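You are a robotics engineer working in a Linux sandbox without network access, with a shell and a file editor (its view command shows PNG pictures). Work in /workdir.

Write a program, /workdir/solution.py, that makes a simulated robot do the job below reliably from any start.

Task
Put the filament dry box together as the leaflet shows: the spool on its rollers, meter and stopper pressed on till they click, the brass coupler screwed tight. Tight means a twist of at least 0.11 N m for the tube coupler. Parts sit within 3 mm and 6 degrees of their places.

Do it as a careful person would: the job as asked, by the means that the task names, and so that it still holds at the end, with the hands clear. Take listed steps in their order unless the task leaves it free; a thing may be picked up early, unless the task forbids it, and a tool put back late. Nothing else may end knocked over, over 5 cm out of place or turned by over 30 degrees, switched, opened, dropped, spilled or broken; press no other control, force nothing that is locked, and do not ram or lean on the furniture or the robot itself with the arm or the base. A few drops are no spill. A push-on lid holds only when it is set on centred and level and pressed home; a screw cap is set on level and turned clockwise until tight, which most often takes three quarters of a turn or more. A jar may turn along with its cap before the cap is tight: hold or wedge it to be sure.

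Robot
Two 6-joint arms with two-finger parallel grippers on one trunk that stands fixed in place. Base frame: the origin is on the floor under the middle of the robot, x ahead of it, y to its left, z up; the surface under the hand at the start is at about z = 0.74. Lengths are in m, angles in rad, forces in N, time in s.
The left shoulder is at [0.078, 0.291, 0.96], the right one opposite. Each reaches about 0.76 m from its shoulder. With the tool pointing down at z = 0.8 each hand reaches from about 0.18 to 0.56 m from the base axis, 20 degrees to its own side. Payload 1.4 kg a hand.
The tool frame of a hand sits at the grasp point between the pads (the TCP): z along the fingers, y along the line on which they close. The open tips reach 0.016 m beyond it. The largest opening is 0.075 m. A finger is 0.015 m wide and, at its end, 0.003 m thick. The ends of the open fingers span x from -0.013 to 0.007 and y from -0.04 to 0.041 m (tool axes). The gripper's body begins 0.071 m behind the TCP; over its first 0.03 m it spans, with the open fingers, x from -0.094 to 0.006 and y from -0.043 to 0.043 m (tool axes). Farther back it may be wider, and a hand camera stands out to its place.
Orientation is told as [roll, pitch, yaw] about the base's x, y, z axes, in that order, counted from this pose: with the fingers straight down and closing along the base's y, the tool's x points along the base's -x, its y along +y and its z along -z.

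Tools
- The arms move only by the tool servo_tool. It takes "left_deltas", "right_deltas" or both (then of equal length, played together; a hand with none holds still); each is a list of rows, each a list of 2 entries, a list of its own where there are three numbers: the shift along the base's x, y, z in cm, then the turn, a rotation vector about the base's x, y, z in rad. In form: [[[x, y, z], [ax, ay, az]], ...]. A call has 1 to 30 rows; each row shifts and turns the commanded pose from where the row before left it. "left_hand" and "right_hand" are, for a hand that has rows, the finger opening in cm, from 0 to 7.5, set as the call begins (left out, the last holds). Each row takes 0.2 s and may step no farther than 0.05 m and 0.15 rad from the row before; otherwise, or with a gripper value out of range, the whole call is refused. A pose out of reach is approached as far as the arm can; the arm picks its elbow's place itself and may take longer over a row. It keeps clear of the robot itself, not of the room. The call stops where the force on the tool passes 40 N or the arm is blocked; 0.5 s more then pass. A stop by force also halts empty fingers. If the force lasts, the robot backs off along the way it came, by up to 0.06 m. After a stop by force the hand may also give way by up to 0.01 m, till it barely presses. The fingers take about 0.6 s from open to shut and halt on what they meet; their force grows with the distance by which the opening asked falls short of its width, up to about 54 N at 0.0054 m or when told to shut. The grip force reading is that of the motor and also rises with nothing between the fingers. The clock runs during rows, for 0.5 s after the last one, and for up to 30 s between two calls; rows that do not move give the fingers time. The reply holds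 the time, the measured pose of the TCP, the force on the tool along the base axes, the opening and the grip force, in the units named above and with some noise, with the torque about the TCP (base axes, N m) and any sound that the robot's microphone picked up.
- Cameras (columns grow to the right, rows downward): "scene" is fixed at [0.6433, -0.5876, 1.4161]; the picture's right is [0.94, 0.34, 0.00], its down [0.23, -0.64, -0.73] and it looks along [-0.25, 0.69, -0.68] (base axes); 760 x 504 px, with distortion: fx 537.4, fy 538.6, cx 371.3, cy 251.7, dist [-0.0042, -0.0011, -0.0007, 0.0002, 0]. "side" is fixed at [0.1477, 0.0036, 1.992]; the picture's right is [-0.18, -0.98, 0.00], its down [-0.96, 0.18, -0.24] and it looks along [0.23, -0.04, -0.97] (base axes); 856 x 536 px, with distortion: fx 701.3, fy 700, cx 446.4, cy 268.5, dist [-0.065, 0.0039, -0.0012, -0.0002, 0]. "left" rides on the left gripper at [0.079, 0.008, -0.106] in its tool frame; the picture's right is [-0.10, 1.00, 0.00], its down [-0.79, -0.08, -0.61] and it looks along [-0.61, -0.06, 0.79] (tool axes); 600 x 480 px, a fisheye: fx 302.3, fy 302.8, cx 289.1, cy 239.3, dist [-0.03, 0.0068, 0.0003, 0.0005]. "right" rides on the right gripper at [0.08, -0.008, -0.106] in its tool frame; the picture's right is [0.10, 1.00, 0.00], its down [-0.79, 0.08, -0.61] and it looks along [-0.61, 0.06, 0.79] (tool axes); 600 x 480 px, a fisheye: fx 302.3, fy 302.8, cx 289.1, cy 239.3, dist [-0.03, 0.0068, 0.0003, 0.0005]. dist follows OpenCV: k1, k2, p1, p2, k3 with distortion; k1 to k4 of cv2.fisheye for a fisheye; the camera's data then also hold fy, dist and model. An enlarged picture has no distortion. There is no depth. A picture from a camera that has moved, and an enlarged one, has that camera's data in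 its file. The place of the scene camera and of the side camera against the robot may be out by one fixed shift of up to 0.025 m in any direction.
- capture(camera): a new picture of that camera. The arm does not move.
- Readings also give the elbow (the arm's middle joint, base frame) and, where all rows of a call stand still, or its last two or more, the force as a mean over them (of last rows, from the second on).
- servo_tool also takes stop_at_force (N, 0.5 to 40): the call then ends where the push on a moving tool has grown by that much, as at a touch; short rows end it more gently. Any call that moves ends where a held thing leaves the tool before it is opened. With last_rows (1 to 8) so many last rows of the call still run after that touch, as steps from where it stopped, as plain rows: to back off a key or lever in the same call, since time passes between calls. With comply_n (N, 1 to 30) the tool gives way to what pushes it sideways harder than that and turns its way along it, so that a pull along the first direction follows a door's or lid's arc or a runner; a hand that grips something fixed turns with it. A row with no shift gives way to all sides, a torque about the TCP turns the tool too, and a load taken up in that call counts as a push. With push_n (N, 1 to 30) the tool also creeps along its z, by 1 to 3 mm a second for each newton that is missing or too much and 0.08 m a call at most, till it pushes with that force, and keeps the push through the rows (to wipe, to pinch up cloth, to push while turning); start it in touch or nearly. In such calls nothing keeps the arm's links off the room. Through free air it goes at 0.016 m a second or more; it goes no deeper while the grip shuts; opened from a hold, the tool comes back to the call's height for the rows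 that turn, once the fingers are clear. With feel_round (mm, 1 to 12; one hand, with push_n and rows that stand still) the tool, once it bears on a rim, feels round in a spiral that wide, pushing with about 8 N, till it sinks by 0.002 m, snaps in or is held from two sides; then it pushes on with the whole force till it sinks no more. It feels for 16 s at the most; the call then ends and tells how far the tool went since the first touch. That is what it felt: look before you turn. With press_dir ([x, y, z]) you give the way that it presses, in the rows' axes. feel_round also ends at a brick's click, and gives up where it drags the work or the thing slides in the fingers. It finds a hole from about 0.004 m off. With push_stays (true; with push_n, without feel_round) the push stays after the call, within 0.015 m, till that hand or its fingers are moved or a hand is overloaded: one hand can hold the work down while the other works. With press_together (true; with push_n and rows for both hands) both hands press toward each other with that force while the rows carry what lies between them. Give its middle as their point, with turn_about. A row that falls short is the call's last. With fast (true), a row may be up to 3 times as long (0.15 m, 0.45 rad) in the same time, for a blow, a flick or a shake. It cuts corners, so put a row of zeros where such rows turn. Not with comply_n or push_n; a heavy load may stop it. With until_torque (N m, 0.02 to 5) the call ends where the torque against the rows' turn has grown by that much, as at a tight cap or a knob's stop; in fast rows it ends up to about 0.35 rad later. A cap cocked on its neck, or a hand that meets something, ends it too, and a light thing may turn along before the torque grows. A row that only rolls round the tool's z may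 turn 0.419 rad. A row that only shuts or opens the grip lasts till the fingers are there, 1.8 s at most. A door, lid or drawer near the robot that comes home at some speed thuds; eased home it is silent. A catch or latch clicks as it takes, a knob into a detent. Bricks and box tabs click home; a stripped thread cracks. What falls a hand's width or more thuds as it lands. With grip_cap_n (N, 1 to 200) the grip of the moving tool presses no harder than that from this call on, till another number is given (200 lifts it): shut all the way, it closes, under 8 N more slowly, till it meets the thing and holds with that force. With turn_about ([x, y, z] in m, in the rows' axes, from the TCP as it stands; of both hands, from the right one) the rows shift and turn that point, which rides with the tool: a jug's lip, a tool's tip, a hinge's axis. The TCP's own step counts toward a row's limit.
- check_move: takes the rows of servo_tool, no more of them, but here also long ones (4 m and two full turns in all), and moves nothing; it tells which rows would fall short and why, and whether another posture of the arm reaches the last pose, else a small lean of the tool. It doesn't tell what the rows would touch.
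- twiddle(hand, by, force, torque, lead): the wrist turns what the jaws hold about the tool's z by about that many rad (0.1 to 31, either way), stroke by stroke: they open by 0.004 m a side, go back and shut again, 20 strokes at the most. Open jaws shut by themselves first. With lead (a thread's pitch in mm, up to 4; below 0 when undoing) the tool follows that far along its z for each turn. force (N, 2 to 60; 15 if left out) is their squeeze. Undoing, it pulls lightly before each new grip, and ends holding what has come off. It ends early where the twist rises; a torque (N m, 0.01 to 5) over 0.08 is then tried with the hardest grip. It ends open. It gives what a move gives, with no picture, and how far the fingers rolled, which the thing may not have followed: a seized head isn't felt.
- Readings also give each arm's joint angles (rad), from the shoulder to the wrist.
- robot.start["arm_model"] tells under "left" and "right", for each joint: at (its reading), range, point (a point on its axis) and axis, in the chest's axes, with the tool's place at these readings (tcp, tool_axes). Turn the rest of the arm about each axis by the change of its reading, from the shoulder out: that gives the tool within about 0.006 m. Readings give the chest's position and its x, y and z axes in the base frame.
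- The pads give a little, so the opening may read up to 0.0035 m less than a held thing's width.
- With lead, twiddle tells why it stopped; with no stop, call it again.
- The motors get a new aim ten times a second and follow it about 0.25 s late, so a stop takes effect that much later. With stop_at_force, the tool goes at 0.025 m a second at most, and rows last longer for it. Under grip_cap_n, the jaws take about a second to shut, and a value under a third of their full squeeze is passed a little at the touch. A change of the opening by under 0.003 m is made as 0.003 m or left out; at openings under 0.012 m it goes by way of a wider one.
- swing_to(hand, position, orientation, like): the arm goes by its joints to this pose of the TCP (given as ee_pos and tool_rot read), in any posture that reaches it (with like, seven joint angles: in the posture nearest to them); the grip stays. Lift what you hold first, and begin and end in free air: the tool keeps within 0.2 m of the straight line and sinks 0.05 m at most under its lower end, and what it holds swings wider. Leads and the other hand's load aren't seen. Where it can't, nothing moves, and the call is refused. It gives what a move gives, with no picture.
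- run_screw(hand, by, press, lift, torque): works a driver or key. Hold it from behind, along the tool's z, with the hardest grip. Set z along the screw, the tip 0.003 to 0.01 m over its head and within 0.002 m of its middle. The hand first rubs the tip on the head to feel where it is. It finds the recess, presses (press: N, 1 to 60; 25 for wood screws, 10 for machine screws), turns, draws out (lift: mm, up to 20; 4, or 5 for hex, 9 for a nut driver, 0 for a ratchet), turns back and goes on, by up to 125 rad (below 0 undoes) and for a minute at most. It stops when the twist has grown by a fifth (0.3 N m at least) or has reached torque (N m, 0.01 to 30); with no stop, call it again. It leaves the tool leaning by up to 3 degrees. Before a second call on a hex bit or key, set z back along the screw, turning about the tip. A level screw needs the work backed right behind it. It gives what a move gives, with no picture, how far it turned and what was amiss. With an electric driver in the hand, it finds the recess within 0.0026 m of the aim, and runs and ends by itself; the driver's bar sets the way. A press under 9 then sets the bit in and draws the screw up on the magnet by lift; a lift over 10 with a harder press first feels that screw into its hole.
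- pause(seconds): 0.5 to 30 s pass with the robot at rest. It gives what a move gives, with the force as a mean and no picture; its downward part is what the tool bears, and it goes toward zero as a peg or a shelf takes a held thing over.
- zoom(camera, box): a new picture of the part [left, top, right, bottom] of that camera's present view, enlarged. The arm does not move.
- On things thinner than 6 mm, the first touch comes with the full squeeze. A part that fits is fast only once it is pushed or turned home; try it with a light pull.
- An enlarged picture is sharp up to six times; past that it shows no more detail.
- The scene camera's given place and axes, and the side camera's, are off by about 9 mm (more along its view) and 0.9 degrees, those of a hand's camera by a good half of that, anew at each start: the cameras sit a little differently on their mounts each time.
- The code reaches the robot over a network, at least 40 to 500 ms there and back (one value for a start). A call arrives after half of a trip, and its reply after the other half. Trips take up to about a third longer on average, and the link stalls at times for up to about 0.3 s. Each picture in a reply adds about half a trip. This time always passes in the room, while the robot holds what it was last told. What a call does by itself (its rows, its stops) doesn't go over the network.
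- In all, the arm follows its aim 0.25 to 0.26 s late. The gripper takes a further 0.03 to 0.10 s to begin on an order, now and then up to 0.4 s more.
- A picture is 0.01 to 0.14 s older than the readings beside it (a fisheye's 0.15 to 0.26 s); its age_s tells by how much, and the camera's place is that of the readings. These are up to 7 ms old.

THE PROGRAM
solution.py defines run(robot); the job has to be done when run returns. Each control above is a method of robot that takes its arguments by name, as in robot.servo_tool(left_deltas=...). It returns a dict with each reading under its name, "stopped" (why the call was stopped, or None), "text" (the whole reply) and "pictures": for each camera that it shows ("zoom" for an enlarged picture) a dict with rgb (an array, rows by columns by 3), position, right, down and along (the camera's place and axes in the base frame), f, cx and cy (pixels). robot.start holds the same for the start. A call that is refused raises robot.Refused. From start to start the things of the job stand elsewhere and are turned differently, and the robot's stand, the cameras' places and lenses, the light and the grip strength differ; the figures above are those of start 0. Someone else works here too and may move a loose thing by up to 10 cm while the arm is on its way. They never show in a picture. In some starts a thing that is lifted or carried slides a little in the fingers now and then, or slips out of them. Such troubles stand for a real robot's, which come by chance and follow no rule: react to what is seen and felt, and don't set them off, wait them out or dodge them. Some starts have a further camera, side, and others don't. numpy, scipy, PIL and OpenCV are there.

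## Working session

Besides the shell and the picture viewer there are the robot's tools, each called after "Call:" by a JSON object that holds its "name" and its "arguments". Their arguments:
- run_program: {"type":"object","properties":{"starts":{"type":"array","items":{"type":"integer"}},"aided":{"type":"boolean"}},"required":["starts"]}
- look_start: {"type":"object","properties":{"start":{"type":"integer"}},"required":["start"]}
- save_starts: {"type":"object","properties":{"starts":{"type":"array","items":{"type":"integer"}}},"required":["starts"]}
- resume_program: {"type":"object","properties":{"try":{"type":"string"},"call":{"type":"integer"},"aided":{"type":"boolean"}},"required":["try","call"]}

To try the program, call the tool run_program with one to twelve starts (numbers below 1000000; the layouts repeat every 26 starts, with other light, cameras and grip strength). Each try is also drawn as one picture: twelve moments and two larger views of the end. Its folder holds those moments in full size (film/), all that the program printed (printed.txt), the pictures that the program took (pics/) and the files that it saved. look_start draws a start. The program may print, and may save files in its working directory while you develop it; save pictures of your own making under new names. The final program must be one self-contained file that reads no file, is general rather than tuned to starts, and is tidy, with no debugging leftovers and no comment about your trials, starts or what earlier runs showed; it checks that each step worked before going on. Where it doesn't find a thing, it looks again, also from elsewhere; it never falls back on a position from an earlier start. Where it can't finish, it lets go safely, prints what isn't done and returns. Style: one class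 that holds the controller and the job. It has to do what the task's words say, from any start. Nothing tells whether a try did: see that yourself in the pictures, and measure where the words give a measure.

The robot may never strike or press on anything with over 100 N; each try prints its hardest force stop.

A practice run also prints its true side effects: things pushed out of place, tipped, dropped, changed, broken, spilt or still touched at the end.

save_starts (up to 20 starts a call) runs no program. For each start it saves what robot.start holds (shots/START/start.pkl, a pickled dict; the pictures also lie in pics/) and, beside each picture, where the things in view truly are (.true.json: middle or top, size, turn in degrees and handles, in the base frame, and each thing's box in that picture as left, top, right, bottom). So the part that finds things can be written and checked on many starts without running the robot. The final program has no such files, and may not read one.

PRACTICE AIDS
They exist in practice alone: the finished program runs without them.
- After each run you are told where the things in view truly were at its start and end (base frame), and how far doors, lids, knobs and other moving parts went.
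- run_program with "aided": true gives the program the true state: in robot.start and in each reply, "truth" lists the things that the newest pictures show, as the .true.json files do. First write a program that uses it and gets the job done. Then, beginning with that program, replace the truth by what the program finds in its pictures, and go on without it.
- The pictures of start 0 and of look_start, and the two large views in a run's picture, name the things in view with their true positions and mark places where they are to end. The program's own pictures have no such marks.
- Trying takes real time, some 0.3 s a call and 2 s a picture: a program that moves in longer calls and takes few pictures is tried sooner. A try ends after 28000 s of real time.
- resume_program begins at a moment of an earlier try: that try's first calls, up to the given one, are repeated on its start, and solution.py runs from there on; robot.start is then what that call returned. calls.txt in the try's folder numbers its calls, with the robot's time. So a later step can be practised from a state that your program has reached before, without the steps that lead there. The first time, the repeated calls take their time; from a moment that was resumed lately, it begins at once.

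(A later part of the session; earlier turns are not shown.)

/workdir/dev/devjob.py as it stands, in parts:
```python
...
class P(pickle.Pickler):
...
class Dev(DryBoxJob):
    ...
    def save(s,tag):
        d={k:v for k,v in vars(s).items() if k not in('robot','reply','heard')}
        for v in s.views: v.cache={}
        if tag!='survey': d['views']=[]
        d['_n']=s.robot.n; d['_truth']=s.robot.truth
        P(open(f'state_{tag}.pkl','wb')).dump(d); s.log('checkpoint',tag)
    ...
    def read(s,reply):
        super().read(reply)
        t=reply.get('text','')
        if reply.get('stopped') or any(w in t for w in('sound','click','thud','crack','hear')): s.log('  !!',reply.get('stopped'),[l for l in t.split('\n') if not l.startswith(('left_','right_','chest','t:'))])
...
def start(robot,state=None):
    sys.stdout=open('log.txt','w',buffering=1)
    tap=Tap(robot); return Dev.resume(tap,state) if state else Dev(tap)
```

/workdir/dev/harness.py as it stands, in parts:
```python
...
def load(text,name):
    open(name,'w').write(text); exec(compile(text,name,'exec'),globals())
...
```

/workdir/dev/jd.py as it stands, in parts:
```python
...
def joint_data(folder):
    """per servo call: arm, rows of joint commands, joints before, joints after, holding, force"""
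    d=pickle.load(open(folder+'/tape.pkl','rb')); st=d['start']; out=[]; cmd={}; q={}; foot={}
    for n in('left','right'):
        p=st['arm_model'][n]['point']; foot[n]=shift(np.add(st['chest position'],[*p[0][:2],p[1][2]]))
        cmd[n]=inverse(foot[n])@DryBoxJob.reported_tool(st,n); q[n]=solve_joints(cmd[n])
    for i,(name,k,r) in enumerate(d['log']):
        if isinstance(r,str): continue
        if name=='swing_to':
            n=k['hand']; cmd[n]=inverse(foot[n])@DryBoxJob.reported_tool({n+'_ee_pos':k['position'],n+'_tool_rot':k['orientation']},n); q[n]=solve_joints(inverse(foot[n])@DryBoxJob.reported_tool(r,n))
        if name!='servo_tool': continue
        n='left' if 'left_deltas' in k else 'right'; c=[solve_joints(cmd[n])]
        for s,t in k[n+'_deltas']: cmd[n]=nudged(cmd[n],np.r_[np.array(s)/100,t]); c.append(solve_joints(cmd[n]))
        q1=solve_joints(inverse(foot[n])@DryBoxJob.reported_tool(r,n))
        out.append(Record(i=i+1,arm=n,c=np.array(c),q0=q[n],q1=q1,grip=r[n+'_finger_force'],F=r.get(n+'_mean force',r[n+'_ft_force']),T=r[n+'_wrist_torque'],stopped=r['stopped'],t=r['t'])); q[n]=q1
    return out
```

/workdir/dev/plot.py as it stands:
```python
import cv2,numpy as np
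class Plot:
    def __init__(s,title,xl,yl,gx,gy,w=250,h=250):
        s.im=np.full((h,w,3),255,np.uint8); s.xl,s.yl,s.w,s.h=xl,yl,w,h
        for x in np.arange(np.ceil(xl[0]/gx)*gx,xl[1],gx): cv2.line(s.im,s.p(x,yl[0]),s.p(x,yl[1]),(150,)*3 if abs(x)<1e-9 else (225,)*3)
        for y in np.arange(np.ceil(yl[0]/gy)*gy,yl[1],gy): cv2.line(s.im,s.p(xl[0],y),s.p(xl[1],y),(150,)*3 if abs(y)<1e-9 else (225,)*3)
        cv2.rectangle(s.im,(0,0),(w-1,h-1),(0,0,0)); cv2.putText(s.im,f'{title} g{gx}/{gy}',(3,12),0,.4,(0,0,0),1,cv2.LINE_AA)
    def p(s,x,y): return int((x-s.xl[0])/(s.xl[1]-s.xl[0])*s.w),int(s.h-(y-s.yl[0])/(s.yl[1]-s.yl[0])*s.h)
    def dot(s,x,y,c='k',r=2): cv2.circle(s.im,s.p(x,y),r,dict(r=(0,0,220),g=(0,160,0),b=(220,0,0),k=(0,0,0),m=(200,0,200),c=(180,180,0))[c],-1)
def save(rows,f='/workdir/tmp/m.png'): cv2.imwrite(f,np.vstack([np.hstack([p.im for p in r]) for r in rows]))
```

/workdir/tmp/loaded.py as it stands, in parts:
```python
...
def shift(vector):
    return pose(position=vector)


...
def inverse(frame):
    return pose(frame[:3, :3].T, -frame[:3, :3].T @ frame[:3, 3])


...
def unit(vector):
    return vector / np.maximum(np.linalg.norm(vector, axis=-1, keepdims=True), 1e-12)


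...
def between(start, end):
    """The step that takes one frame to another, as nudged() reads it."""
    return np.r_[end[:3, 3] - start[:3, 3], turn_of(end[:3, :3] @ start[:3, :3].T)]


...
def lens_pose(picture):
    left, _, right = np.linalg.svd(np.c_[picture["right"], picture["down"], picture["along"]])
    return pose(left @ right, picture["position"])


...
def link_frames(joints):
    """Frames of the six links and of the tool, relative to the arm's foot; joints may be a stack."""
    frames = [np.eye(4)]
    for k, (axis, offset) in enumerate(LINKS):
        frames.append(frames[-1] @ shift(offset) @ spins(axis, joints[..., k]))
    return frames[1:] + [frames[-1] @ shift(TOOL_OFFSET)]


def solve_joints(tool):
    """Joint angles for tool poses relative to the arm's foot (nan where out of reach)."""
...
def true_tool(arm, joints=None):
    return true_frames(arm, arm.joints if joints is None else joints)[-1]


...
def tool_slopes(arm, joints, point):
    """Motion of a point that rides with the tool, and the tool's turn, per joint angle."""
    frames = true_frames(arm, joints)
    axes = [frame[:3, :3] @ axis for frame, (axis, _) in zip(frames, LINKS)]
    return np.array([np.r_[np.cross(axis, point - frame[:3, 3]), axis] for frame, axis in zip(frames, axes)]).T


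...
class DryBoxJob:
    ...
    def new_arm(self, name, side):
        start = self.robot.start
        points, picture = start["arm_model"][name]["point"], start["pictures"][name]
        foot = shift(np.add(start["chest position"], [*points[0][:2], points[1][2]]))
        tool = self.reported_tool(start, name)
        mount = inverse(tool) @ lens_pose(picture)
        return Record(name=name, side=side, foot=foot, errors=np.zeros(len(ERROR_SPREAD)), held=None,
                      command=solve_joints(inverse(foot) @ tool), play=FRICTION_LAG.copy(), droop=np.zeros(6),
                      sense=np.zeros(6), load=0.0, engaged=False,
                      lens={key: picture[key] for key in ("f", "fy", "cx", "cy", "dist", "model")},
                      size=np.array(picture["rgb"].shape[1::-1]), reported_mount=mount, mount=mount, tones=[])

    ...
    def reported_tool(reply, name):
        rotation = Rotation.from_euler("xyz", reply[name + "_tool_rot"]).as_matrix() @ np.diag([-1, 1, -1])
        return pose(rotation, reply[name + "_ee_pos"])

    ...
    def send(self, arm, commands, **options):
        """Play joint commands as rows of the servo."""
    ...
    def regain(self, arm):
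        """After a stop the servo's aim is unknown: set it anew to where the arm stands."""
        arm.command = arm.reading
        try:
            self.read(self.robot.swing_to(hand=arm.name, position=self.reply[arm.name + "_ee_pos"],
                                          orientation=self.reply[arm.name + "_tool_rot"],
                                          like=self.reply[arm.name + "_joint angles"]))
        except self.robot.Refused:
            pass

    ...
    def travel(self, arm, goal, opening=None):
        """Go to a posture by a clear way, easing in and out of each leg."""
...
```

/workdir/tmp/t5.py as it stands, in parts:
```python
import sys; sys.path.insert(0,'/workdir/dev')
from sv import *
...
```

View /workdir/tmp/m.png

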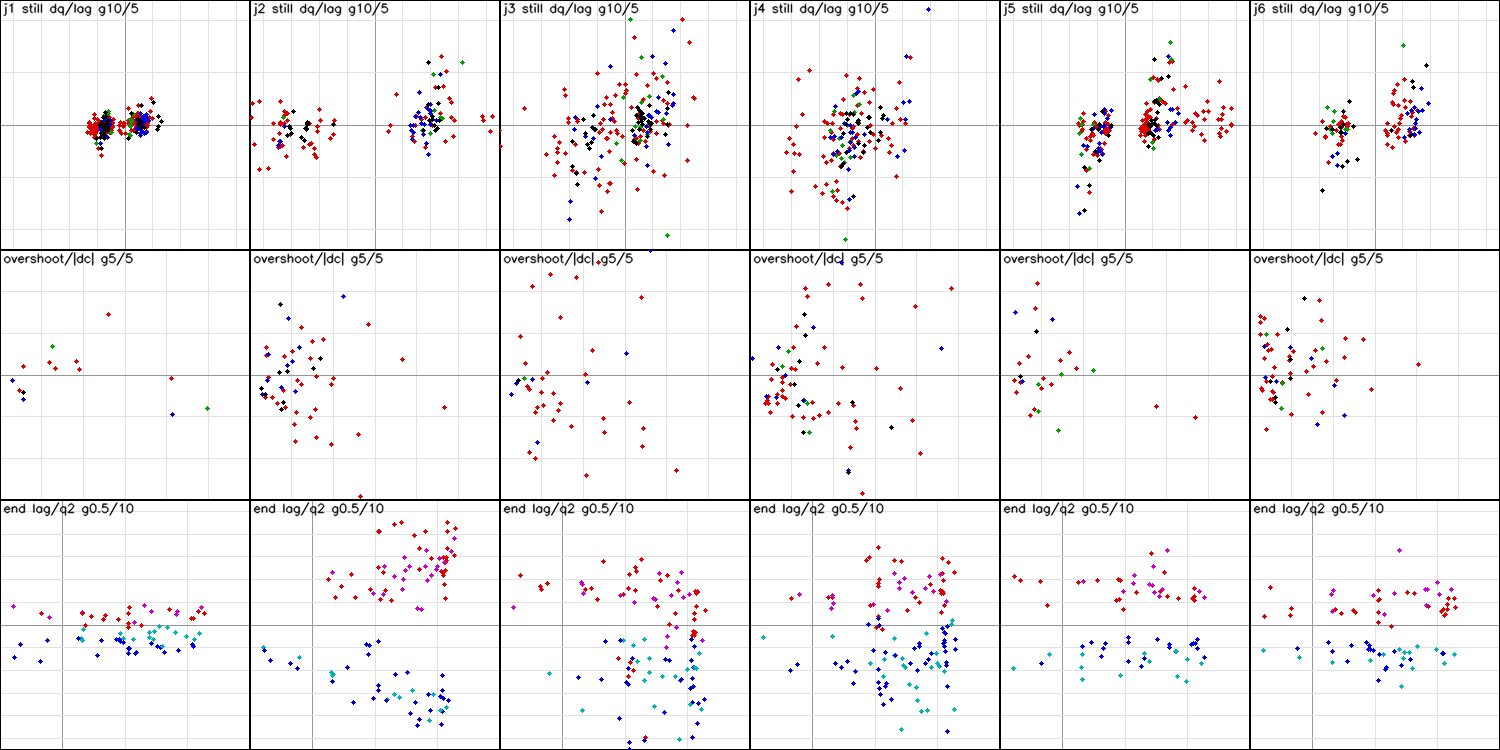

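```bash
cd /workdir; python - <<'E'
import sys; sys.path.insert(0,'/workdir/dev')
from jd import *
np.set_printoptions(precision=2)
d=pickle.load(open('runs/014_start4/tape.pkl','rb')); st=d['start']; L=d['log']
foot={};mount={}
for n in('left','right'):
    p=st['arm_model'][n]['point']; foot[n]=shift(np.add(st['chest position'],[*p[0][:2],p[1][2]])); mount[n]=inverse(DryBoxJob.reported_tool(st,n))@lens_pose(st['pictures'][n])
# idle arm readings
for n in('left','right'):
    rs=[r for name,k,r in L[40:100] if name=='servo_tool' and n+'_deltas' not in k]
    if len(rs)>10:
        rs=rs[3:]; print(n,len(rs),'idle sd pos',np.std([r[n+'_ee_pos'] for r in rs],0)*1000,'rot',np.std([r[n+'_tool_rot'] for r in rs],0)*1000,'joints',np.std([r[n+'_joint angles'] for r in rs],0)*1000)
        print('  q from pose',np.std([solve_joints(inverse(foot[n])@DryBoxJob.reported_tool(r,n)) for r in rs],0)*1000)
a=[];b=[];c=[]
for i in range(1,len(L)-1):
    if L[i][0]=='zoom' and L[i-1][0]=='servo_tool':
        n=L[i][1]['camera']; P=lens_pose(L[i][2]['pictures']['zoom'])@inverse(mount[n]); R=DryBoxJob.reported_tool(L[i-1][2],n)
        a.append(between(R,P)); b.append(solve_joints(inverse(foot[n])@P)-solve_joints(inverse(foot[n])@R))
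        if L[i+1][0]=='zoom': c.append(between(P,lens_pose(L[i+1][2]['pictures']['zoom'])@inverse(mount[n])))
print('reply->zoom',np.std(a,0)*1000,'joints',np.std(b,0)*1000,'zoom->zoom',np.std(c,0)*1000)
print(L[87][2]['pictures']['zoom'])
D=joint_data('runs/014_start4')
for x in D:
    if 159<=x.i<=169:
        r=L[x.i-1][2]; print(x.i,np.round(x.c[-1]*1000),np.round(x.q1*1000),np.round(np.array(r['left_joint angles'])*1000),r['left_ee_pos'],r['left_tool_rot'])
E
```

```text
left 43 idle sd pos [0.27 0.35 0.55] rot [1.   0.97 1.26] joints [0.5  2.58 0.   0.95 0.47 0.84 0.98]
  q from pose [0.44 2.34 0.82 1.23 0.99 0.94]
reply->zoom [0.55 0.57 0.47 1.28 1.5  1.04] joints [1.21 4.05 7.01 4.88 1.31 2.12] zoom->zoom [0.14 0.11 0.15 0.48 0.39 0.32]
{'position': array([0.37, 0.04, 0.88]), 'right': array([-0.12,  0.98,  0.16]), 'down': array([ 0.5 , -0.08,  0.86]), 'along': array([ 0.86,  0.18, -0.48]), 'f': 795.1, 'cx': 327.7, 'cy': 388.1, 'age_s': 0.216}
159 [-441. 1019.  857. 1182.   38. -453.] [-430. 1054.  861. 1185.   22. -441.] [ 431. 1054.    0.  860. 1187. 1593.  440.] [0.4813, 0.0898, 0.8223] [0.002, -0.047, 0.011]
160 [-441. 1008.  857. 1180.   38. -454.] [-432. 1050.  862. 1183.   28. -447.] [ 431. 1051.    0.  860. 1185. 1599.  447.] [0.4822, 0.0896, 0.8236] [0.005, -0.054, 0.016]
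161 [-441.  999.  857. 1180.   38. -462.] [-434. 1037.  856. 1186.   32. -452.] [ 435. 1035.    0.  860. 1183. 1602.  452.] [0.4843, 0.0881, 0.8308] [0.002, -0.07, 0.019]
162 [-441.  999.  869. 1171.   38. -464.] [-434. 1033.  871. 1172.   32. -454.] [ 435. 1031.    0.  874. 1169. 1602.  454.] [0.4842, 0.0877, 0.8289] [0.0, -0.073, 0.021]
163 [-441.  999.  875. 1171.   38. -439.] [-434. 1032.  873. 1171.   32. -450.] [ 435. 1031.    0.  874. 1169. 1602.  450.] [0.4841, 0.0879, 0.8289] [0.0, -0.073, 0.017]
164 [-441.  999.  879. 1171.   38. -435.] [-434. 1030.  877. 1169.   32. -447.] [ 435. 1031.    0.  876. 1169. 1602.  447.] [0.4838, 0.0881, 0.8288] [0.0, -0.073, 0.014]
165 [-441.  999.  883. 1171.   38. -433.] [-435. 1031.  892. 1168.   32. -444.] [ 435. 1030.    0.  894. 1166. 1602.  443.] [0.4802, 0.0896, 0.825] [0.007, -0.06, 0.009]
168 [-441.  996.  883. 1156.   38. -433.] [-435. 1031.  891. 1169.   31. -439.] [ 435. 1028.    0.  895. 1166. 1602.  438.] [0.4801, 0.0899, 0.825] [0.007, -0.059, 0.005]
169 [-441.  993.  883. 1141.   38. -461.] [-435. 1030.  892. 1151.   31. -450.] [ 435. 1028.    0.  895. 1150. 1602.  450.] [0.4839, 0.0876, 0.825] [-0.002, -0.075, 0.016]
```

```bash
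cd /workdir; cat > solution.py <<'E'
import sys; sys.path.insert(0,'/workdir/dev')
from devjob import *
def run(robot):
    job=start(robot,'/workdir/runs/014_start4/state_survey.pkl'); arm=job.arms[0]; out=[]
    try:
        q0=np.array([-.435,.9,.9,1.2,.03,-.45]); job.travel(arm,q0); c0=q0.copy()
        def go(tag,cs,hold=2):
            job.send(arm,list(cs)+[cs[-1]]*hold); out.append((tag,arm.command.copy(),np.array(job.reply['left_joint angles']),arm.reading.copy(),job.reply['t']))
        go('zero',[c0])
        for j in ([1],[2],[3,4,0]):
            e=np.zeros(6); e[j]=1
            for d in [-50]+list(range(-10,61,4))+list(range(20,-51,-5)): go(f'stair{j}',[c0+e*d/1000],1)
            go('zero',[c0])
        e=np.array([1,1,-1,1,1,1.]); back=np.array([40,110,70,70,60,60])/1000
        for rows in (1,4,12):
            for k in range(7):
                end=c0+e*(k%2)*0.004
                go(f'app{rows}',[end-e*back]*3+[end-e*back*(1-(i+1)/rows) for i in range(rows)])
        for k in range(3):
            job.read(job.robot.pause(seconds=3)); out.append(('pause',arm.command.copy(),np.array(job.reply['left_joint angles']),arm.reading.copy(),job.reply['t']))
    except Exception: traceback.print_exc(file=sys.stdout)
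    finally: job.robot.save(); pickle.dump(out,open('out.pkl','wb'))
E
python - <<'E'
import sys; sys.path.insert(0,'/workdir/dev')
from jd import *
np.set_printoptions(precision=2)
for f in ('014_start4','014_start13'):
  d=pickle.load(open(f'runs/{f}/tape.pkl','rb')); st=d['start']; L=d['log']
  for n,sd in(('left',1),('right',-1)):
    p=st['arm_model'][n]['point']; foot=shift(np.add(st['chest position'],[*p[0][:2],p[1][2]])); mount=inverse(DryBoxJob.reported_tool(st,n))@lens_pose(st['pictures'][n])
    A=[];Q=[];P=[];R=[]
    for i in range(1,len(L)):
        if L[i][0] in('zoom','capture') and L[i-1][0]=='servo_tool' and L[i][1]['camera']==n:
            T=lens_pose(list(L[i][2]['pictures'].values())[0])@inverse(mount); P.append(inverse(foot)@T); Q.append(solve_joints(P[-1])); A.append(np.delete(L[i-1][2][n+'_joint angles'],2)); R.append(inverse(foot)@DryBoxJob.reported_tool(L[i-1][2],n))
    A=np.array(A);Q=np.array(Q)
    fitc=[np.polyfit(A[:,j],Q[:,j],1) for j in range(6)]; sg=np.round([c[0] for c in fitc]); off=np.median(Q-A*sg,0)
    print(f,n,len(A),sg,off*1000,'sd',np.std(Q-A*sg,0)*1000)
    off=np.array([0,0,0,0,-sg[4]*np.pi/2,0]); F=link_frames(A*sg+off)[-1]
    e=np.array([between(a,b) for a,b in zip(F,P)]); print('  FK(joints)->zoom mean',e.mean(0)*1000,'sd',e.std(0)*1000)
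    e=np.array([between(a,b) for a,b in zip(F,R)]); print('  FK(joints)->reply mean',e.mean(0)*1000,'sd',e.std(0)*1000)
print([r['left_joint angles'][1] for name,k,r in pickle.load(open('runs/014_start4/tape.pkl','rb'))['log'][36:100] if name=='servo_tool'])
E
```

```text
014_start4 left 69 [-1.  1.  1.  1.  1. -1.] [   -0.15     1.86    -4.48     3.47 -1569.95     0.36] sd [2.6  3.45 5.38 4.38 1.51 2.98]
  FK(joints)->zoom mean [-0.12 -0.26  0.36  1.08 -0.32 -0.5 ] sd [0.47 0.82 0.6  1.11 1.83 0.97]
  FK(joints)->reply mean [ 0.12  0.08  0.   -0.08  0.   -0.18] sd [0.2  0.3  0.29 1.09 1.01 1.  ]
014_start4 right 32 [ 1.  1.  1.  1. -1.  1.] [  -0.59    1.61   -3.37    1.39 1571.09   -1.12] sd [0.99 4.59 8.29 3.94 1.56 1.21]
  FK(joints)->zoom mean [ 0.04 -0.28 -0.01 -0.49 -0.02  0.79] sd [0.8  0.73 0.45 1.56 1.34 0.93]
  FK(joints)->reply mean [ 0.14  0.08  0.   -0.09 -0.14  0.01] sd [0.29 0.31 0.31 0.82 1.31 0.88]
014_start13 left 14 [-1.  1.  1.  1.  1. -1.] [   -0.39     1.32    -2.51     2.   -1569.75    -0.48] sd [3.05 3.63 6.17 1.95 1.01 3.15]
  FK(joints)->zoom mean [ 0.68 -0.56  0.09 -0.08 -0.09  0.29] sd [0.92 0.65 0.27 1.5  1.43 0.96]
  FK(joints)->reply mean [ 0.19 -0.08  0.09 -0.12 -0.08  0.2 ] sd [0.25 0.36 0.29 0.79 0.83 1.06]
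014_start13 right 14 [ 1.  1.  1.  1. -1.  1.] [   0.45    1.04   -2.14    0.15 1570.47   -0.28] sd [3.29 1.5  1.49 1.1  2.03 3.39]
  FK(joints)->zoom mean [ 0.48  0.31 -0.   -0.44 -0.29  0.95] sd [0.35 0.71 0.33 0.94 0.91 0.92]
  FK(joints)->reply mean [ 0.08  0.05  0.06 -0.68 -0.22  0.18] sd [0.25 0.24 0.3  0.99 1.13 0.85]
[0.161, 0.154, 0.154, 0.154, 0.154, 0.154, 0.154, 0.152, 0.152, 0.152, 0.152, 0.152, 0.15, 0.15, 0.15, 0.15, 0.15, 0.15, 0.15, 0.15, 0.15, 0.15, 0.148, 0.148, 0.148, 0.148, 0.148, 0.148, 0.148, 0.147, 0.147, 0.147, 0.147, 0.147, 0.147, 0.147, 0.147, 0.147, 0.145, 0.145, 0.145, 0.145, 0.145, 0.145, 0.145, 0.145, 0.145, 0.145]
```

Call:
{"name": "resume_program", "arguments": {"try": "runs/014_start4", "call": 38, "aided": true}}

```text
start 4: the program ran to its end; ended at 288 s after 131 calls; force stops 0; side effects: none; picture: runs/015_start4/film.png
truly, at the start (base frame, m): roller base middle [0.486, 0.018, 0.76], turned -88.0 degrees; spool roller middle [0.472, -0.156, 0.756], turned -2.0 degrees; desiccant cartridge middle [0.583, -0.021, 0.775], turned -13.0 degrees; spool roller middle [0.445, -0.277, 0.753], turned 67.0 degrees; desiccant cartridge middle [0.33, 0.023, 0.775], turned -37.0 degrees; sample spool middle [0.542, -0.181, 0.809], turned -88.0 degrees; clear hood middle [0.475, 0.223, 0.829], turned 2.0 degrees; humidity meter middle [0.322, 0.285, 0.754], turned 134.0 degrees; outlet stopper middle [0.314, 0.135, 0.754], turned -88.0 degrees; tube coupler middle [0.385, 0.116, 0.755], turned 35.0 degrees; roller rest middle [0.386, -0.18, 0.752], turned -88.0 degrees; dry box kit board middle [0.456, 0.017, 0.743], turned -88.0 degrees; spool cradle middle [0.542, -0.181, 0.753], turned -88.0 degrees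; folded blue t-shirt middle [0.455, 0.445, 0.771], turned -89.0 degrees; folded blue t-shirt middle [0.465, 0.45, 0.75], turned -91.0 degrees
truly, at the end (base frame, m): roller base middle [0.486, 0.018, 0.76], turned -88.0 degrees; spool roller middle [0.472, -0.156, 0.756], turned -2.0 degrees; desiccant cartridge middle [0.583, -0.021, 0.775], turned -13.0 degrees; spool roller middle [0.445, -0.277, 0.753], turned 67.0 degrees; desiccant cartridge middle [0.33, 0.023, 0.775], turned -37.0 degrees; sample spool middle [0.542, -0.181, 0.809], turned -88.0 degrees; clear hood middle [0.475, 0.223, 0.829], turned 2.0 degrees; humidity meter middle [0.322, 0.285, 0.754], turned 134.0 degrees; outlet stopper middle [0.314, 0.135, 0.754], turned -88.0 degrees; tube coupler middle [0.385, 0.116, 0.755], turned 35.0 degrees; dry box kit board middle [0.456, 0.017, 0.743], turned -88.0 degrees; dry box leaflet middle [0.762, 0.033, 0.873], turned -97.0 degrees; spool cradle middle [0.542, -0.181, 0.753], turned -88.0 degrees; roller rest middle [0.386, -0.18, 0.752], turned -88.0 degrees; blue t-shirt middle [0.488, -0.499, 0.777], its own corners (two of the hem, then the upper outer ends) [[0.464, -0.528, 0.745], [0.475, -0.469, 0.745], [0.458, -0.41, 0.745], [0.534, -0.545, 0.745]], the middle of its top edge [0.502, -0.472, 0.804], 19% lying open; shirt basket middle [0.48, -0.49, 0.77], turned -90.0 degrees
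```

```bash
cd /workdir; cat runs/015_start4/log.txt; python - <<'E'
import pickle,numpy as np
np.set_printoptions(linewidth=200,suppress=True)
out=pickle.load(open('runs/015_start4/out.pkl','rb'))
can=lambda a:np.delete(a,2)*[-1,1,1,1,1,-1]-[0,0,0,0,np.pi/2,0]
for j,tag in((1,'stair[1]'),(2,'stair[2]'),(3,'stair[3, 4, 0]'),(4,'stair[3, 4, 0]'),(0,'stair[3, 4, 0]')):
    o=[x for x in out if x[0]==tag]; c0=out[0][1][j]
    print('j',j+1,'c',np.round([(x[1][j]-c0)*1000 for x in o]).astype(int)); print('    q',np.round([(can(x[2])[j]-c0)*1000 for x in o]).astype(int))
for x in out:
    if x[0][:3] in('app','pau'): print(x[0],np.round((x[1]-can(x[2]))*1000).astype(int),x[4])
E
```

```text
j 2 c [-50 -10  -6  -2   2   6  10  14  18  22  26  30  34  38  42  46  50  54  58  20  15  10   5   0  -5 -10 -15 -20 -25 -30 -35 -40 -45 -50]
    q [-19 -19 -17 -17 -17 -17 -17 -15  -3  -3  -1   1   6   8  18  18  27  27  34  32  32  30  30  30  30  30  29  11  11   6   4   1   1 -19]
j 3 c [-50 -10  -6  -2   2   6  10  14  18  22  26  30  34  38  42  46  50  54  58  20  15  10   5   0  -5 -10 -15 -20 -25 -30 -35 -40 -45 -50]
    q [-34 -29 -19 -13  -8  -8  13  13  25  25  29  30  49  48  49  48  51  49  49  35  22  16  16  18  13  -6 -13 -13 -19 -20 -20 -43 -45 -43]
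j 4 c [-50 -10  -6  -2   2   6  10  14  18  22  26  30  34  38  42  46  50  54  58  20  15  10   5   0  -5 -10 -15 -20 -25 -30 -35 -40 -45 -50]
    q [-13 -15 -10 -10  -8  -8  -8   6   6  11  20  20  22  29  29  43  43  43  51  36  34  30  30  16  11  -3  -6  -6  -6 -17 -18 -25 -27 -32]
j 5 c [-50 -10  -6  -2   2   6  10  14  18  22  26  30  34  38  42  46  50  54  58  20  15  10   5   0  -5 -10 -15 -20 -25 -30 -35 -40 -45 -50]
    q [-37 -18 -16 -13  -9  -6  -1   3   5   8  19  19  20  22  34  36  40  41  45  33  26  26  19  10   8   1  -6  -6 -13 -21 -21 -28 -32 -35]
j 1 c [-50 -10  -6  -2   2   6  10  14  18  22  26  30  34  38  42  46  50  54  58  20  15  10   5   0  -5 -10 -15 -20 -25 -30 -35 -40 -45 -50]
    q [-50 -12 -10 -10  -5   0   4   9  14  18  18  25  28  34  34  39  42  48  53  20  18  14   9   9   0  -1  -7 -17 -21 -24 -31 -36 -41 -47]
app1 [  3  52 -60  36  13  11] 218.3
app1 [  2  40 -55  28  12  11] 220.2
app1 [  3  26 -29  15   9  13] 222.2
app1 [  2  21 -33  21  12   8] 224.1
app1 [  3  34 -37  22   9  11] 226.2
app1 [  4  35 -38  24  12  13] 228.0
app1 [  1  22 -22  13  11  11] 230.1
app4 [  5  22 -16  13  13  13] 232.6
app4 [  4  24 -24  17  12  15] 235.0
app4 [ 5 19 -8 11  8 14] 237.7
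app4 [ 5 16  2  1 12 11] 240.2
app4 [  5  22 -13  15  13   7] 243.0
app4 [ 5  5  1  8 12 15] 245.5
app4 [ 1 17 -6 10  9  9] 248.1
app12 [  7  24 -15  15  13   7] 252.2
app12 [ 7 10  4  3 12 10] 256.2
app12 [ 5  5 13 -1 14  9] 260.5
app12 [  7  24 -15  19  12  15] 264.6
app12 [ 5 17 -4  8 13 11] 268.9
app12 [ 5 10  4  5  8 11] 272.9
app12 [ 5 12 -2  8 13  7] 277.2
pause [ 5 12 -1  8 13  7] 280.8
pause [ 5 10  1  6 11  7] 284.5
pause [ 3 10  3  6 11  7] 288.1
```

```bash
cd /workdir; python - <<'E'
import sys; sys.path.insert(0,'/workdir/dev')
from jd import *
from plot import *
np.set_printoptions(precision=2)
out=pickle.load(open('runs/015_start4/out.pkl','rb')); L=pickle.load(open('runs/015_start4/tape.pkl','rb'))['log']
rs={r['t']:r for n,k,r in L}
can=lambda a:np.delete(a,2)*[-1,1,1,1,1,-1]-[0,0,0,0,np.pi/2,0]
arm=Record(foot=np.eye(4),errors=np.zeros(22)); T=[];G=[]
for x in out:
    r=rs[x[4]]; q=can(x[2]); J=tool_slopes(arm,q,true_tool(arm,q)[:3,3]); w=np.r_[r.get('left_mean force',r['left_ft_force']),r['left_wrist_torque']]
    T.append(J.T@w); G.append((x[1]-q)*1000)
T=np.array(T);G=np.array(G)
ax=[[Plot(f'j{j+1} torque/lag',(-60,60),(-1.2,1.2) if j<3 else (-.2,.2),10,.5 if j<3 else .05) for j in range(6)]]
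for x,t,g in zip(out,T,G):
    for j in range(6): ax[0][j].dot(g[j],t[j],'r' if x[0][:3]=='app' else 'k' if x[0]!='stair[2]' else 'b')
save(ax)
for x,t,g in zip(out,T,G):
    if x[0][:3] in('app','pau') or x[0]=='stair[2]': print(x[0],np.round(g).astype(int),np.round(-t*100).astype(int))
E
```

```text
stair[2] [  3  19 -16   1  -6   2] [ -17  -66 -107  -88  -10  -11]
stair[2] [ 3 15 19 -1 -6  2] [ -5  32 -23 -48  -3  -6]
stair[2] [ 3 15 13 -3 -6  2] [ 7 88 82 42  4  3]
stair[2] [ 3 15 11 -3 -6  0] [ 0 76 93 63 -1  7]
stair[2] [ 1 15 10 -3 -6  0] [23 28 11 -4  8 -1]
stair[2] [ 1 13 14 -3 -6  0] [-24  28  23  11  -6   0]
stair[2] [ 1 13 -3 -3 -6  0] [  0  92 102  60   3   5]
stair[2] [ 1 13  1 -3 -5  0] [28 57 58 30  9  6]
stair[2] [ 1 13 -7 -1 -5  0] [ 3 44 28  3  4  2]
stair[2] [ 1 13 -3 -1 -5  0] [ 20 -48 -90 -77   4  -4]
stair[2] [ 1 12 -3 -3 -5  0] [ -8  89 105  64  -2   2]
stair[2] [ 1 12  0 -3 -5  0] [-9  1 22 24 -4  0]
stair[2] [  1  12 -15   3  -5   0] [  2  -2 -29 -33  -2  -5]
stair[2] [  1  12 -10   3  -5   0] [ 2 56 49 18  0  6]
stair[2] [ 1 12 -7  3 -5  0] [ 23 -26 -78 -76   5  -3]
stair[2] [ 1 12 -2  1 -5  0] [-8 26 41 30 -4  0]
stair[2] [ 1 12 -1  1 -5  0] [  47  -63 -116  -96   10  -10]
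stair[2] [ 1 10  5  1 -5  0] [ -3 -15 -52 -53  -3  -4]
stair[2] [ 1 10  9  1 -5  0] [11 34 56 44  5  8]
stair[2] [  3  12 -15   3  -6   0] [   2 -100 -169 -135   -8  -15]
stair[2] [ 1 13 -7  3 -6  0] [ -27 -103 -195 -165  -14  -14]
stair[2] [ 1 13 -6  1 -5  0] [ -14  -72 -132 -113   -9  -10]
stair[2] [  0  12 -11   1  -5   0] [-31  -8 -45 -50 -14  -3]
stair[2] [  0  13 -18   1  -5   0] [  43  -99 -165 -133   12   -5]
stair[2] [  3  13 -18   1  -6   2] [ 36 -51 -99 -87  14  -6]
stair[2] [ 1 13 -4  1 -6  0] [ -33  -37 -113 -114  -13  -11]
stair[2] [ 0 13 -2 -1 -5  0] [   4  -97 -197 -176   -4  -15]
stair[2] [ 1 13 -7 -1 -5  0] [ -34  -99 -147 -113  -17  -11]
stair[2] [ 1 13 -6 -1 -5  2] [  1   9 -58 -79  -1  -7]
stair[2] [  1  13 -10  -1  -5   2] [  10 -114 -193 -160   -3  -12]
stair[2] [  1  13 -15   1  -6   2] [  36 -123 -196 -160    8  -11]
stair[2] [ 1 13  3 -1 -6  2] [ -10 -123 -178 -137   -8  -16]
stair[2] [ 1 13  0 -1 -5  0] [  4 -21 -67 -72   2  -3]
stair[2] [ 1 13 -7 -1 -5  0] [  34 -131 -212 -173   10  -11]
app1 [  3  52 -60  36  13  11] [ 24  -9 -55 -57  10  -1]
app1 [  2  40 -55  28  12  11] [  17  -91 -161 -130    7   -4]
app1 [  3  26 -29  15   9  13] [  34  -84 -168 -144    8   -6]
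app1 [  2  21 -33  21  12   8] [  12  -90 -175 -149    6   -5]
app1 [  3  34 -37  22   9  11] [  14  -63 -136 -120    7   -6]
app1 [  4  35 -38  24  12  13] [  19  -77 -141 -117    8   -7]
app1 [  1  22 -22  13  11  11] [  16  -94 -180 -154    6   -6]
app4 [  5  22 -16  13  13  13] [  25 -110 -193 -159   11  -12]
app4 [  4  24 -24  17  12  15] [  35  -94 -182 -156   14   -9]
app4 [ 5 19 -8 11  8 14] [  19  -96 -172 -144    9   -6]
app4 [ 5 16  2  1 12 11] [  19 -123 -212 -174    7   -9]
app4 [  5  22 -13  15  13   7] [  14  -76 -144 -121    4   -7]
app4 [ 5  5  1  8 12 15] [  19 -117 -195 -159    8  -12]
app4 [ 1 17 -6 10  9  9] [   9 -110 -188 -154    2   -7]
app12 [  7  24 -15  15  13   7] [  33  -87 -175 -154   12   -6]
app12 [ 7 10  4  3 12 10] [  21 -102 -191 -164    7  -11]
app12 [ 5  5 13 -1 14  9] [  25  -88 -170 -148   10  -10]
app12 [  7  24 -15  19  12  15] [  21  -55 -116 -102    9   -5]
app12 [ 5 17 -4  8 13 11] [  19  -93 -187 -165   10   -7]
app12 [ 5 10  4  5  8 11] [  35 -103 -187 -161   14   -6]
app12 [ 5 12 -2  8 13  7] [  12 -114 -196 -161    1  -10]
pause [ 5 12 -1  8 13  7] [  28 -107 -193 -163   10   -7]
pause [ 5 10  1  6 11  7] [  25 -101 -183 -155   10   -7]
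pause [ 3 10  3  6 11  7] [  31  -89 -169 -144   13  -10]
```

View /workdir/tmp/m.png

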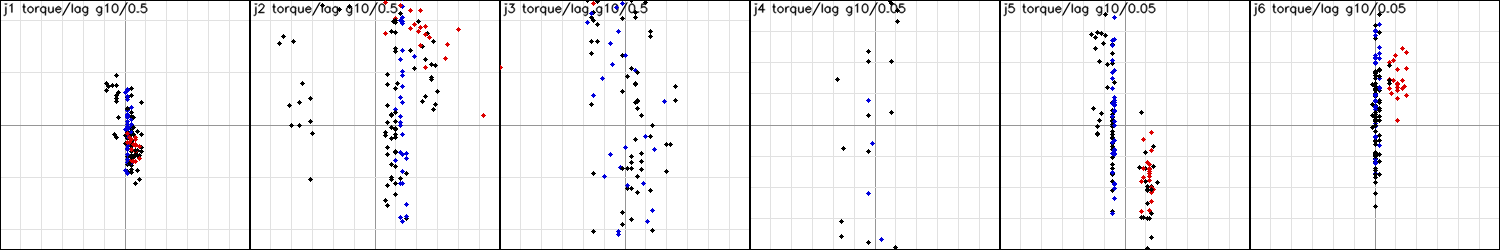

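```bash
cd /workdir; cat > solution.py <<'E'
import sys; sys.path.insert(0,'/workdir/dev')
from devjob import *
def run(robot):
    job=start(robot,'/workdir/runs/014_start4/state_survey.pkl'); arm=job.arms[0]; out=[]
    try:
        q0=np.array([-.435,.95,.8,1.25,.03,-.45]); job.travel(arm,q0)
        job.send(arm,[q0]*3); F=link_frames(q0); T0=F[-1]; rad=unit(F[3][:3,3]-F[1][:3,3])
        def go(tag,offs,hold=2):
            cs=[solve_joints(shift(np.array(o)*MM)@T0) for o in offs]
            job.send(arm,cs+[cs[-1]]*hold); out.append((tag,arm.command.copy(),np.array(job.reply['left_joint angles']),arm.reading.copy(),job.reply['t'],job.reply.get('left_mean force')))
        for k in range(5): go('zero',[rad*0])
        for k in range(6): go('tiny',[rad*.01*k])
        for k in list(range(1,20))+list(range(18,-12,-1)): go('stair',[rad*.5*k],1)
        for k in range(8): go('radial',[-rad*16]*3+[-rad*d for d in(12,8,4,0)],8)
        for k in range(8): go('vert',[Z*40]*3+[Z*d for d in(32,24,16,8,0)],8)
        for k in range(4): go('zero',[rad*0])
    except Exception: traceback.print_exc(file=sys.stdout)
    finally: job.robot.save(); pickle.dump(out,open('out.pkl','wb'))
E
```

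```text
(no output)
```

Call:
{"name": "resume_program", "arguments": {"try": "runs/014_start4", "call": 38}}

```text
start 4: the program ran to its end; ended at 235 s after 82 calls; force stops 0; side effects: none; picture: runs/016_start4/film.png
truly, at the start (base frame, m): roller base middle [0.486, 0.018, 0.76], turned -88.0 degrees; spool roller middle [0.472, -0.156, 0.756], turned -2.0 degrees; desiccant cartridge middle [0.583, -0.021, 0.775], turned -13.0 degrees; spool roller middle [0.445, -0.277, 0.753], turned 67.0 degrees; desiccant cartridge middle [0.33, 0.023, 0.775], turned -37.0 degrees; sample spool middle [0.542, -0.181, 0.809], turned -88.0 degrees; clear hood middle [0.475, 0.223, 0.829], turned 2.0 degrees; humidity meter middle [0.322, 0.285, 0.754], turned 134.0 degrees; outlet stopper middle [0.314, 0.135, 0.754], turned -88.0 degrees; tube coupler middle [0.385, 0.116, 0.755], turned 35.0 degrees; roller rest middle [0.386, -0.18, 0.752], turned -88.0 degrees; dry box kit board middle [0.456, 0.017, 0.743], turned -88.0 degrees; spool cradle middle [0.542, -0.181, 0.753], turned -88.0 degrees; folded blue t-shirt middle [0.455, 0.445, 0.771], turned -89.0 degrees; folded blue t-shirt middle [0.465, 0.45, 0.75], turned -91.0 degrees
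truly, at the end (base frame, m): roller base middle [0.486, 0.018, 0.76], turned -88.0 degrees; spool roller middle [0.472, -0.156, 0.756], turned -2.0 degrees; desiccant cartridge middle [0.583, -0.021, 0.775], turned -13.0 degrees; spool roller middle [0.445, -0.277, 0.753], turned 67.0 degrees; desiccant cartridge middle [0.33, 0.023, 0.775], turned -37.0 degrees; sample spool middle [0.542, -0.181, 0.809], turned -88.0 degrees; clear hood middle [0.475, 0.223, 0.829], turned 2.0 degrees; humidity meter middle [0.322, 0.285, 0.754], turned 134.0 degrees; outlet stopper middle [0.314, 0.135, 0.754], turned -88.0 degrees; tube coupler middle [0.385, 0.116, 0.755], turned 35.0 degrees; dry box kit board middle [0.456, 0.017, 0.743], turned -88.0 degrees; dry box leaflet middle [0.762, 0.033, 0.873], turned -97.0 degrees; spool cradle middle [0.542, -0.181, 0.753], turned -88.0 degrees; roller rest middle [0.386, -0.18, 0.752], turned -88.0 degrees; blue t-shirt middle [0.488, -0.499, 0.777], its own corners (two of the hem, then the upper outer ends) [[0.464, -0.528, 0.745], [0.475, -0.469, 0.745], [0.458, -0.41, 0.745], [0.534, -0.545, 0.745]], the middle of its top edge [0.502, -0.472, 0.804], 19% lying open; shirt basket middle [0.48, -0.49, 0.77], turned -90.0 degrees
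```

```bash
cd /workdir; cat runs/016_start4/log.txt; python - <<'E'
import pickle,numpy as np
np.set_printoptions(linewidth=200,suppress=True)
out=pickle.load(open('runs/016_start4/out.pkl','rb'))
can=lambda a:np.delete(a,2)*[-1,1,1,1,1,-1]-[0,0,0,0,np.pi/2,0]; c0=out[0][1]
I=lambda v:' '.join(f'{x:4.0f}' for x in v*1000)
for x in out: print(f'{x[0]:6}','c',I((x[1]-c0)[1:4]),'| q',I((can(x[2])-c0)[1:4]),'| lag',I(x[1]-can(x[2])),np.round(x[5]))
E
```

```text
zero   c    0    0    0 | q  -16   15  -11 | lag    3   16  -15   11   -8    2 [-0.  0.  0.]
zero   c    0    0    0 | q  -16   15  -11 | lag    3   16  -15   11   -8    2 [-0. -0.  0.]
zero   c    0    0    0 | q  -16   15  -11 | lag    3   16  -15   11   -8    2 [-0.  0.  0.]
zero   c    0    0    0 | q  -16   15  -11 | lag    3   16  -15   11   -8    2 [-1.  0.  0.]
zero   c    0    0    0 | q  -16   15  -11 | lag    3   16  -15   11   -8    2 [-1. -0.  0.]
tiny   c    0    0    0 | q  -16   15  -11 | lag    3   16  -15   11   -8    2 [-1.  0.  0.]
tiny   c    0   -0    0 | q  -16   15  -11 | lag    3   16  -15   11   -8    2 [-0. -0.  0.]
tiny   c    0   -0    0 | q  -16   15  -11 | lag    3   16  -15   11   -8    2 [-1.  0.  0.]
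tiny   c    0   -0    0 | q  -16   15  -11 | lag    3   16  -15   11   -8    2 [-0.  0.  0.]
tiny   c    0   -1    0 | q  -16   15  -11 | lag    3   16  -16   11   -8    2 [-0.  0.  0.]
tiny   c    0   -1    0 | q  -16   15  -11 | lag    3   16  -16   11   -8    2 [-0.  0.  0.]AttributeError: 'NoneType' object has no attribute 'rint'

The above exception was the direct cause of the following exception:

Traceback (most recent call last):
  File "<stdin>", line 6, in <module>
TypeError: loop of ufunc does not support argument 0 of type NoneType which has no callable rint method
```

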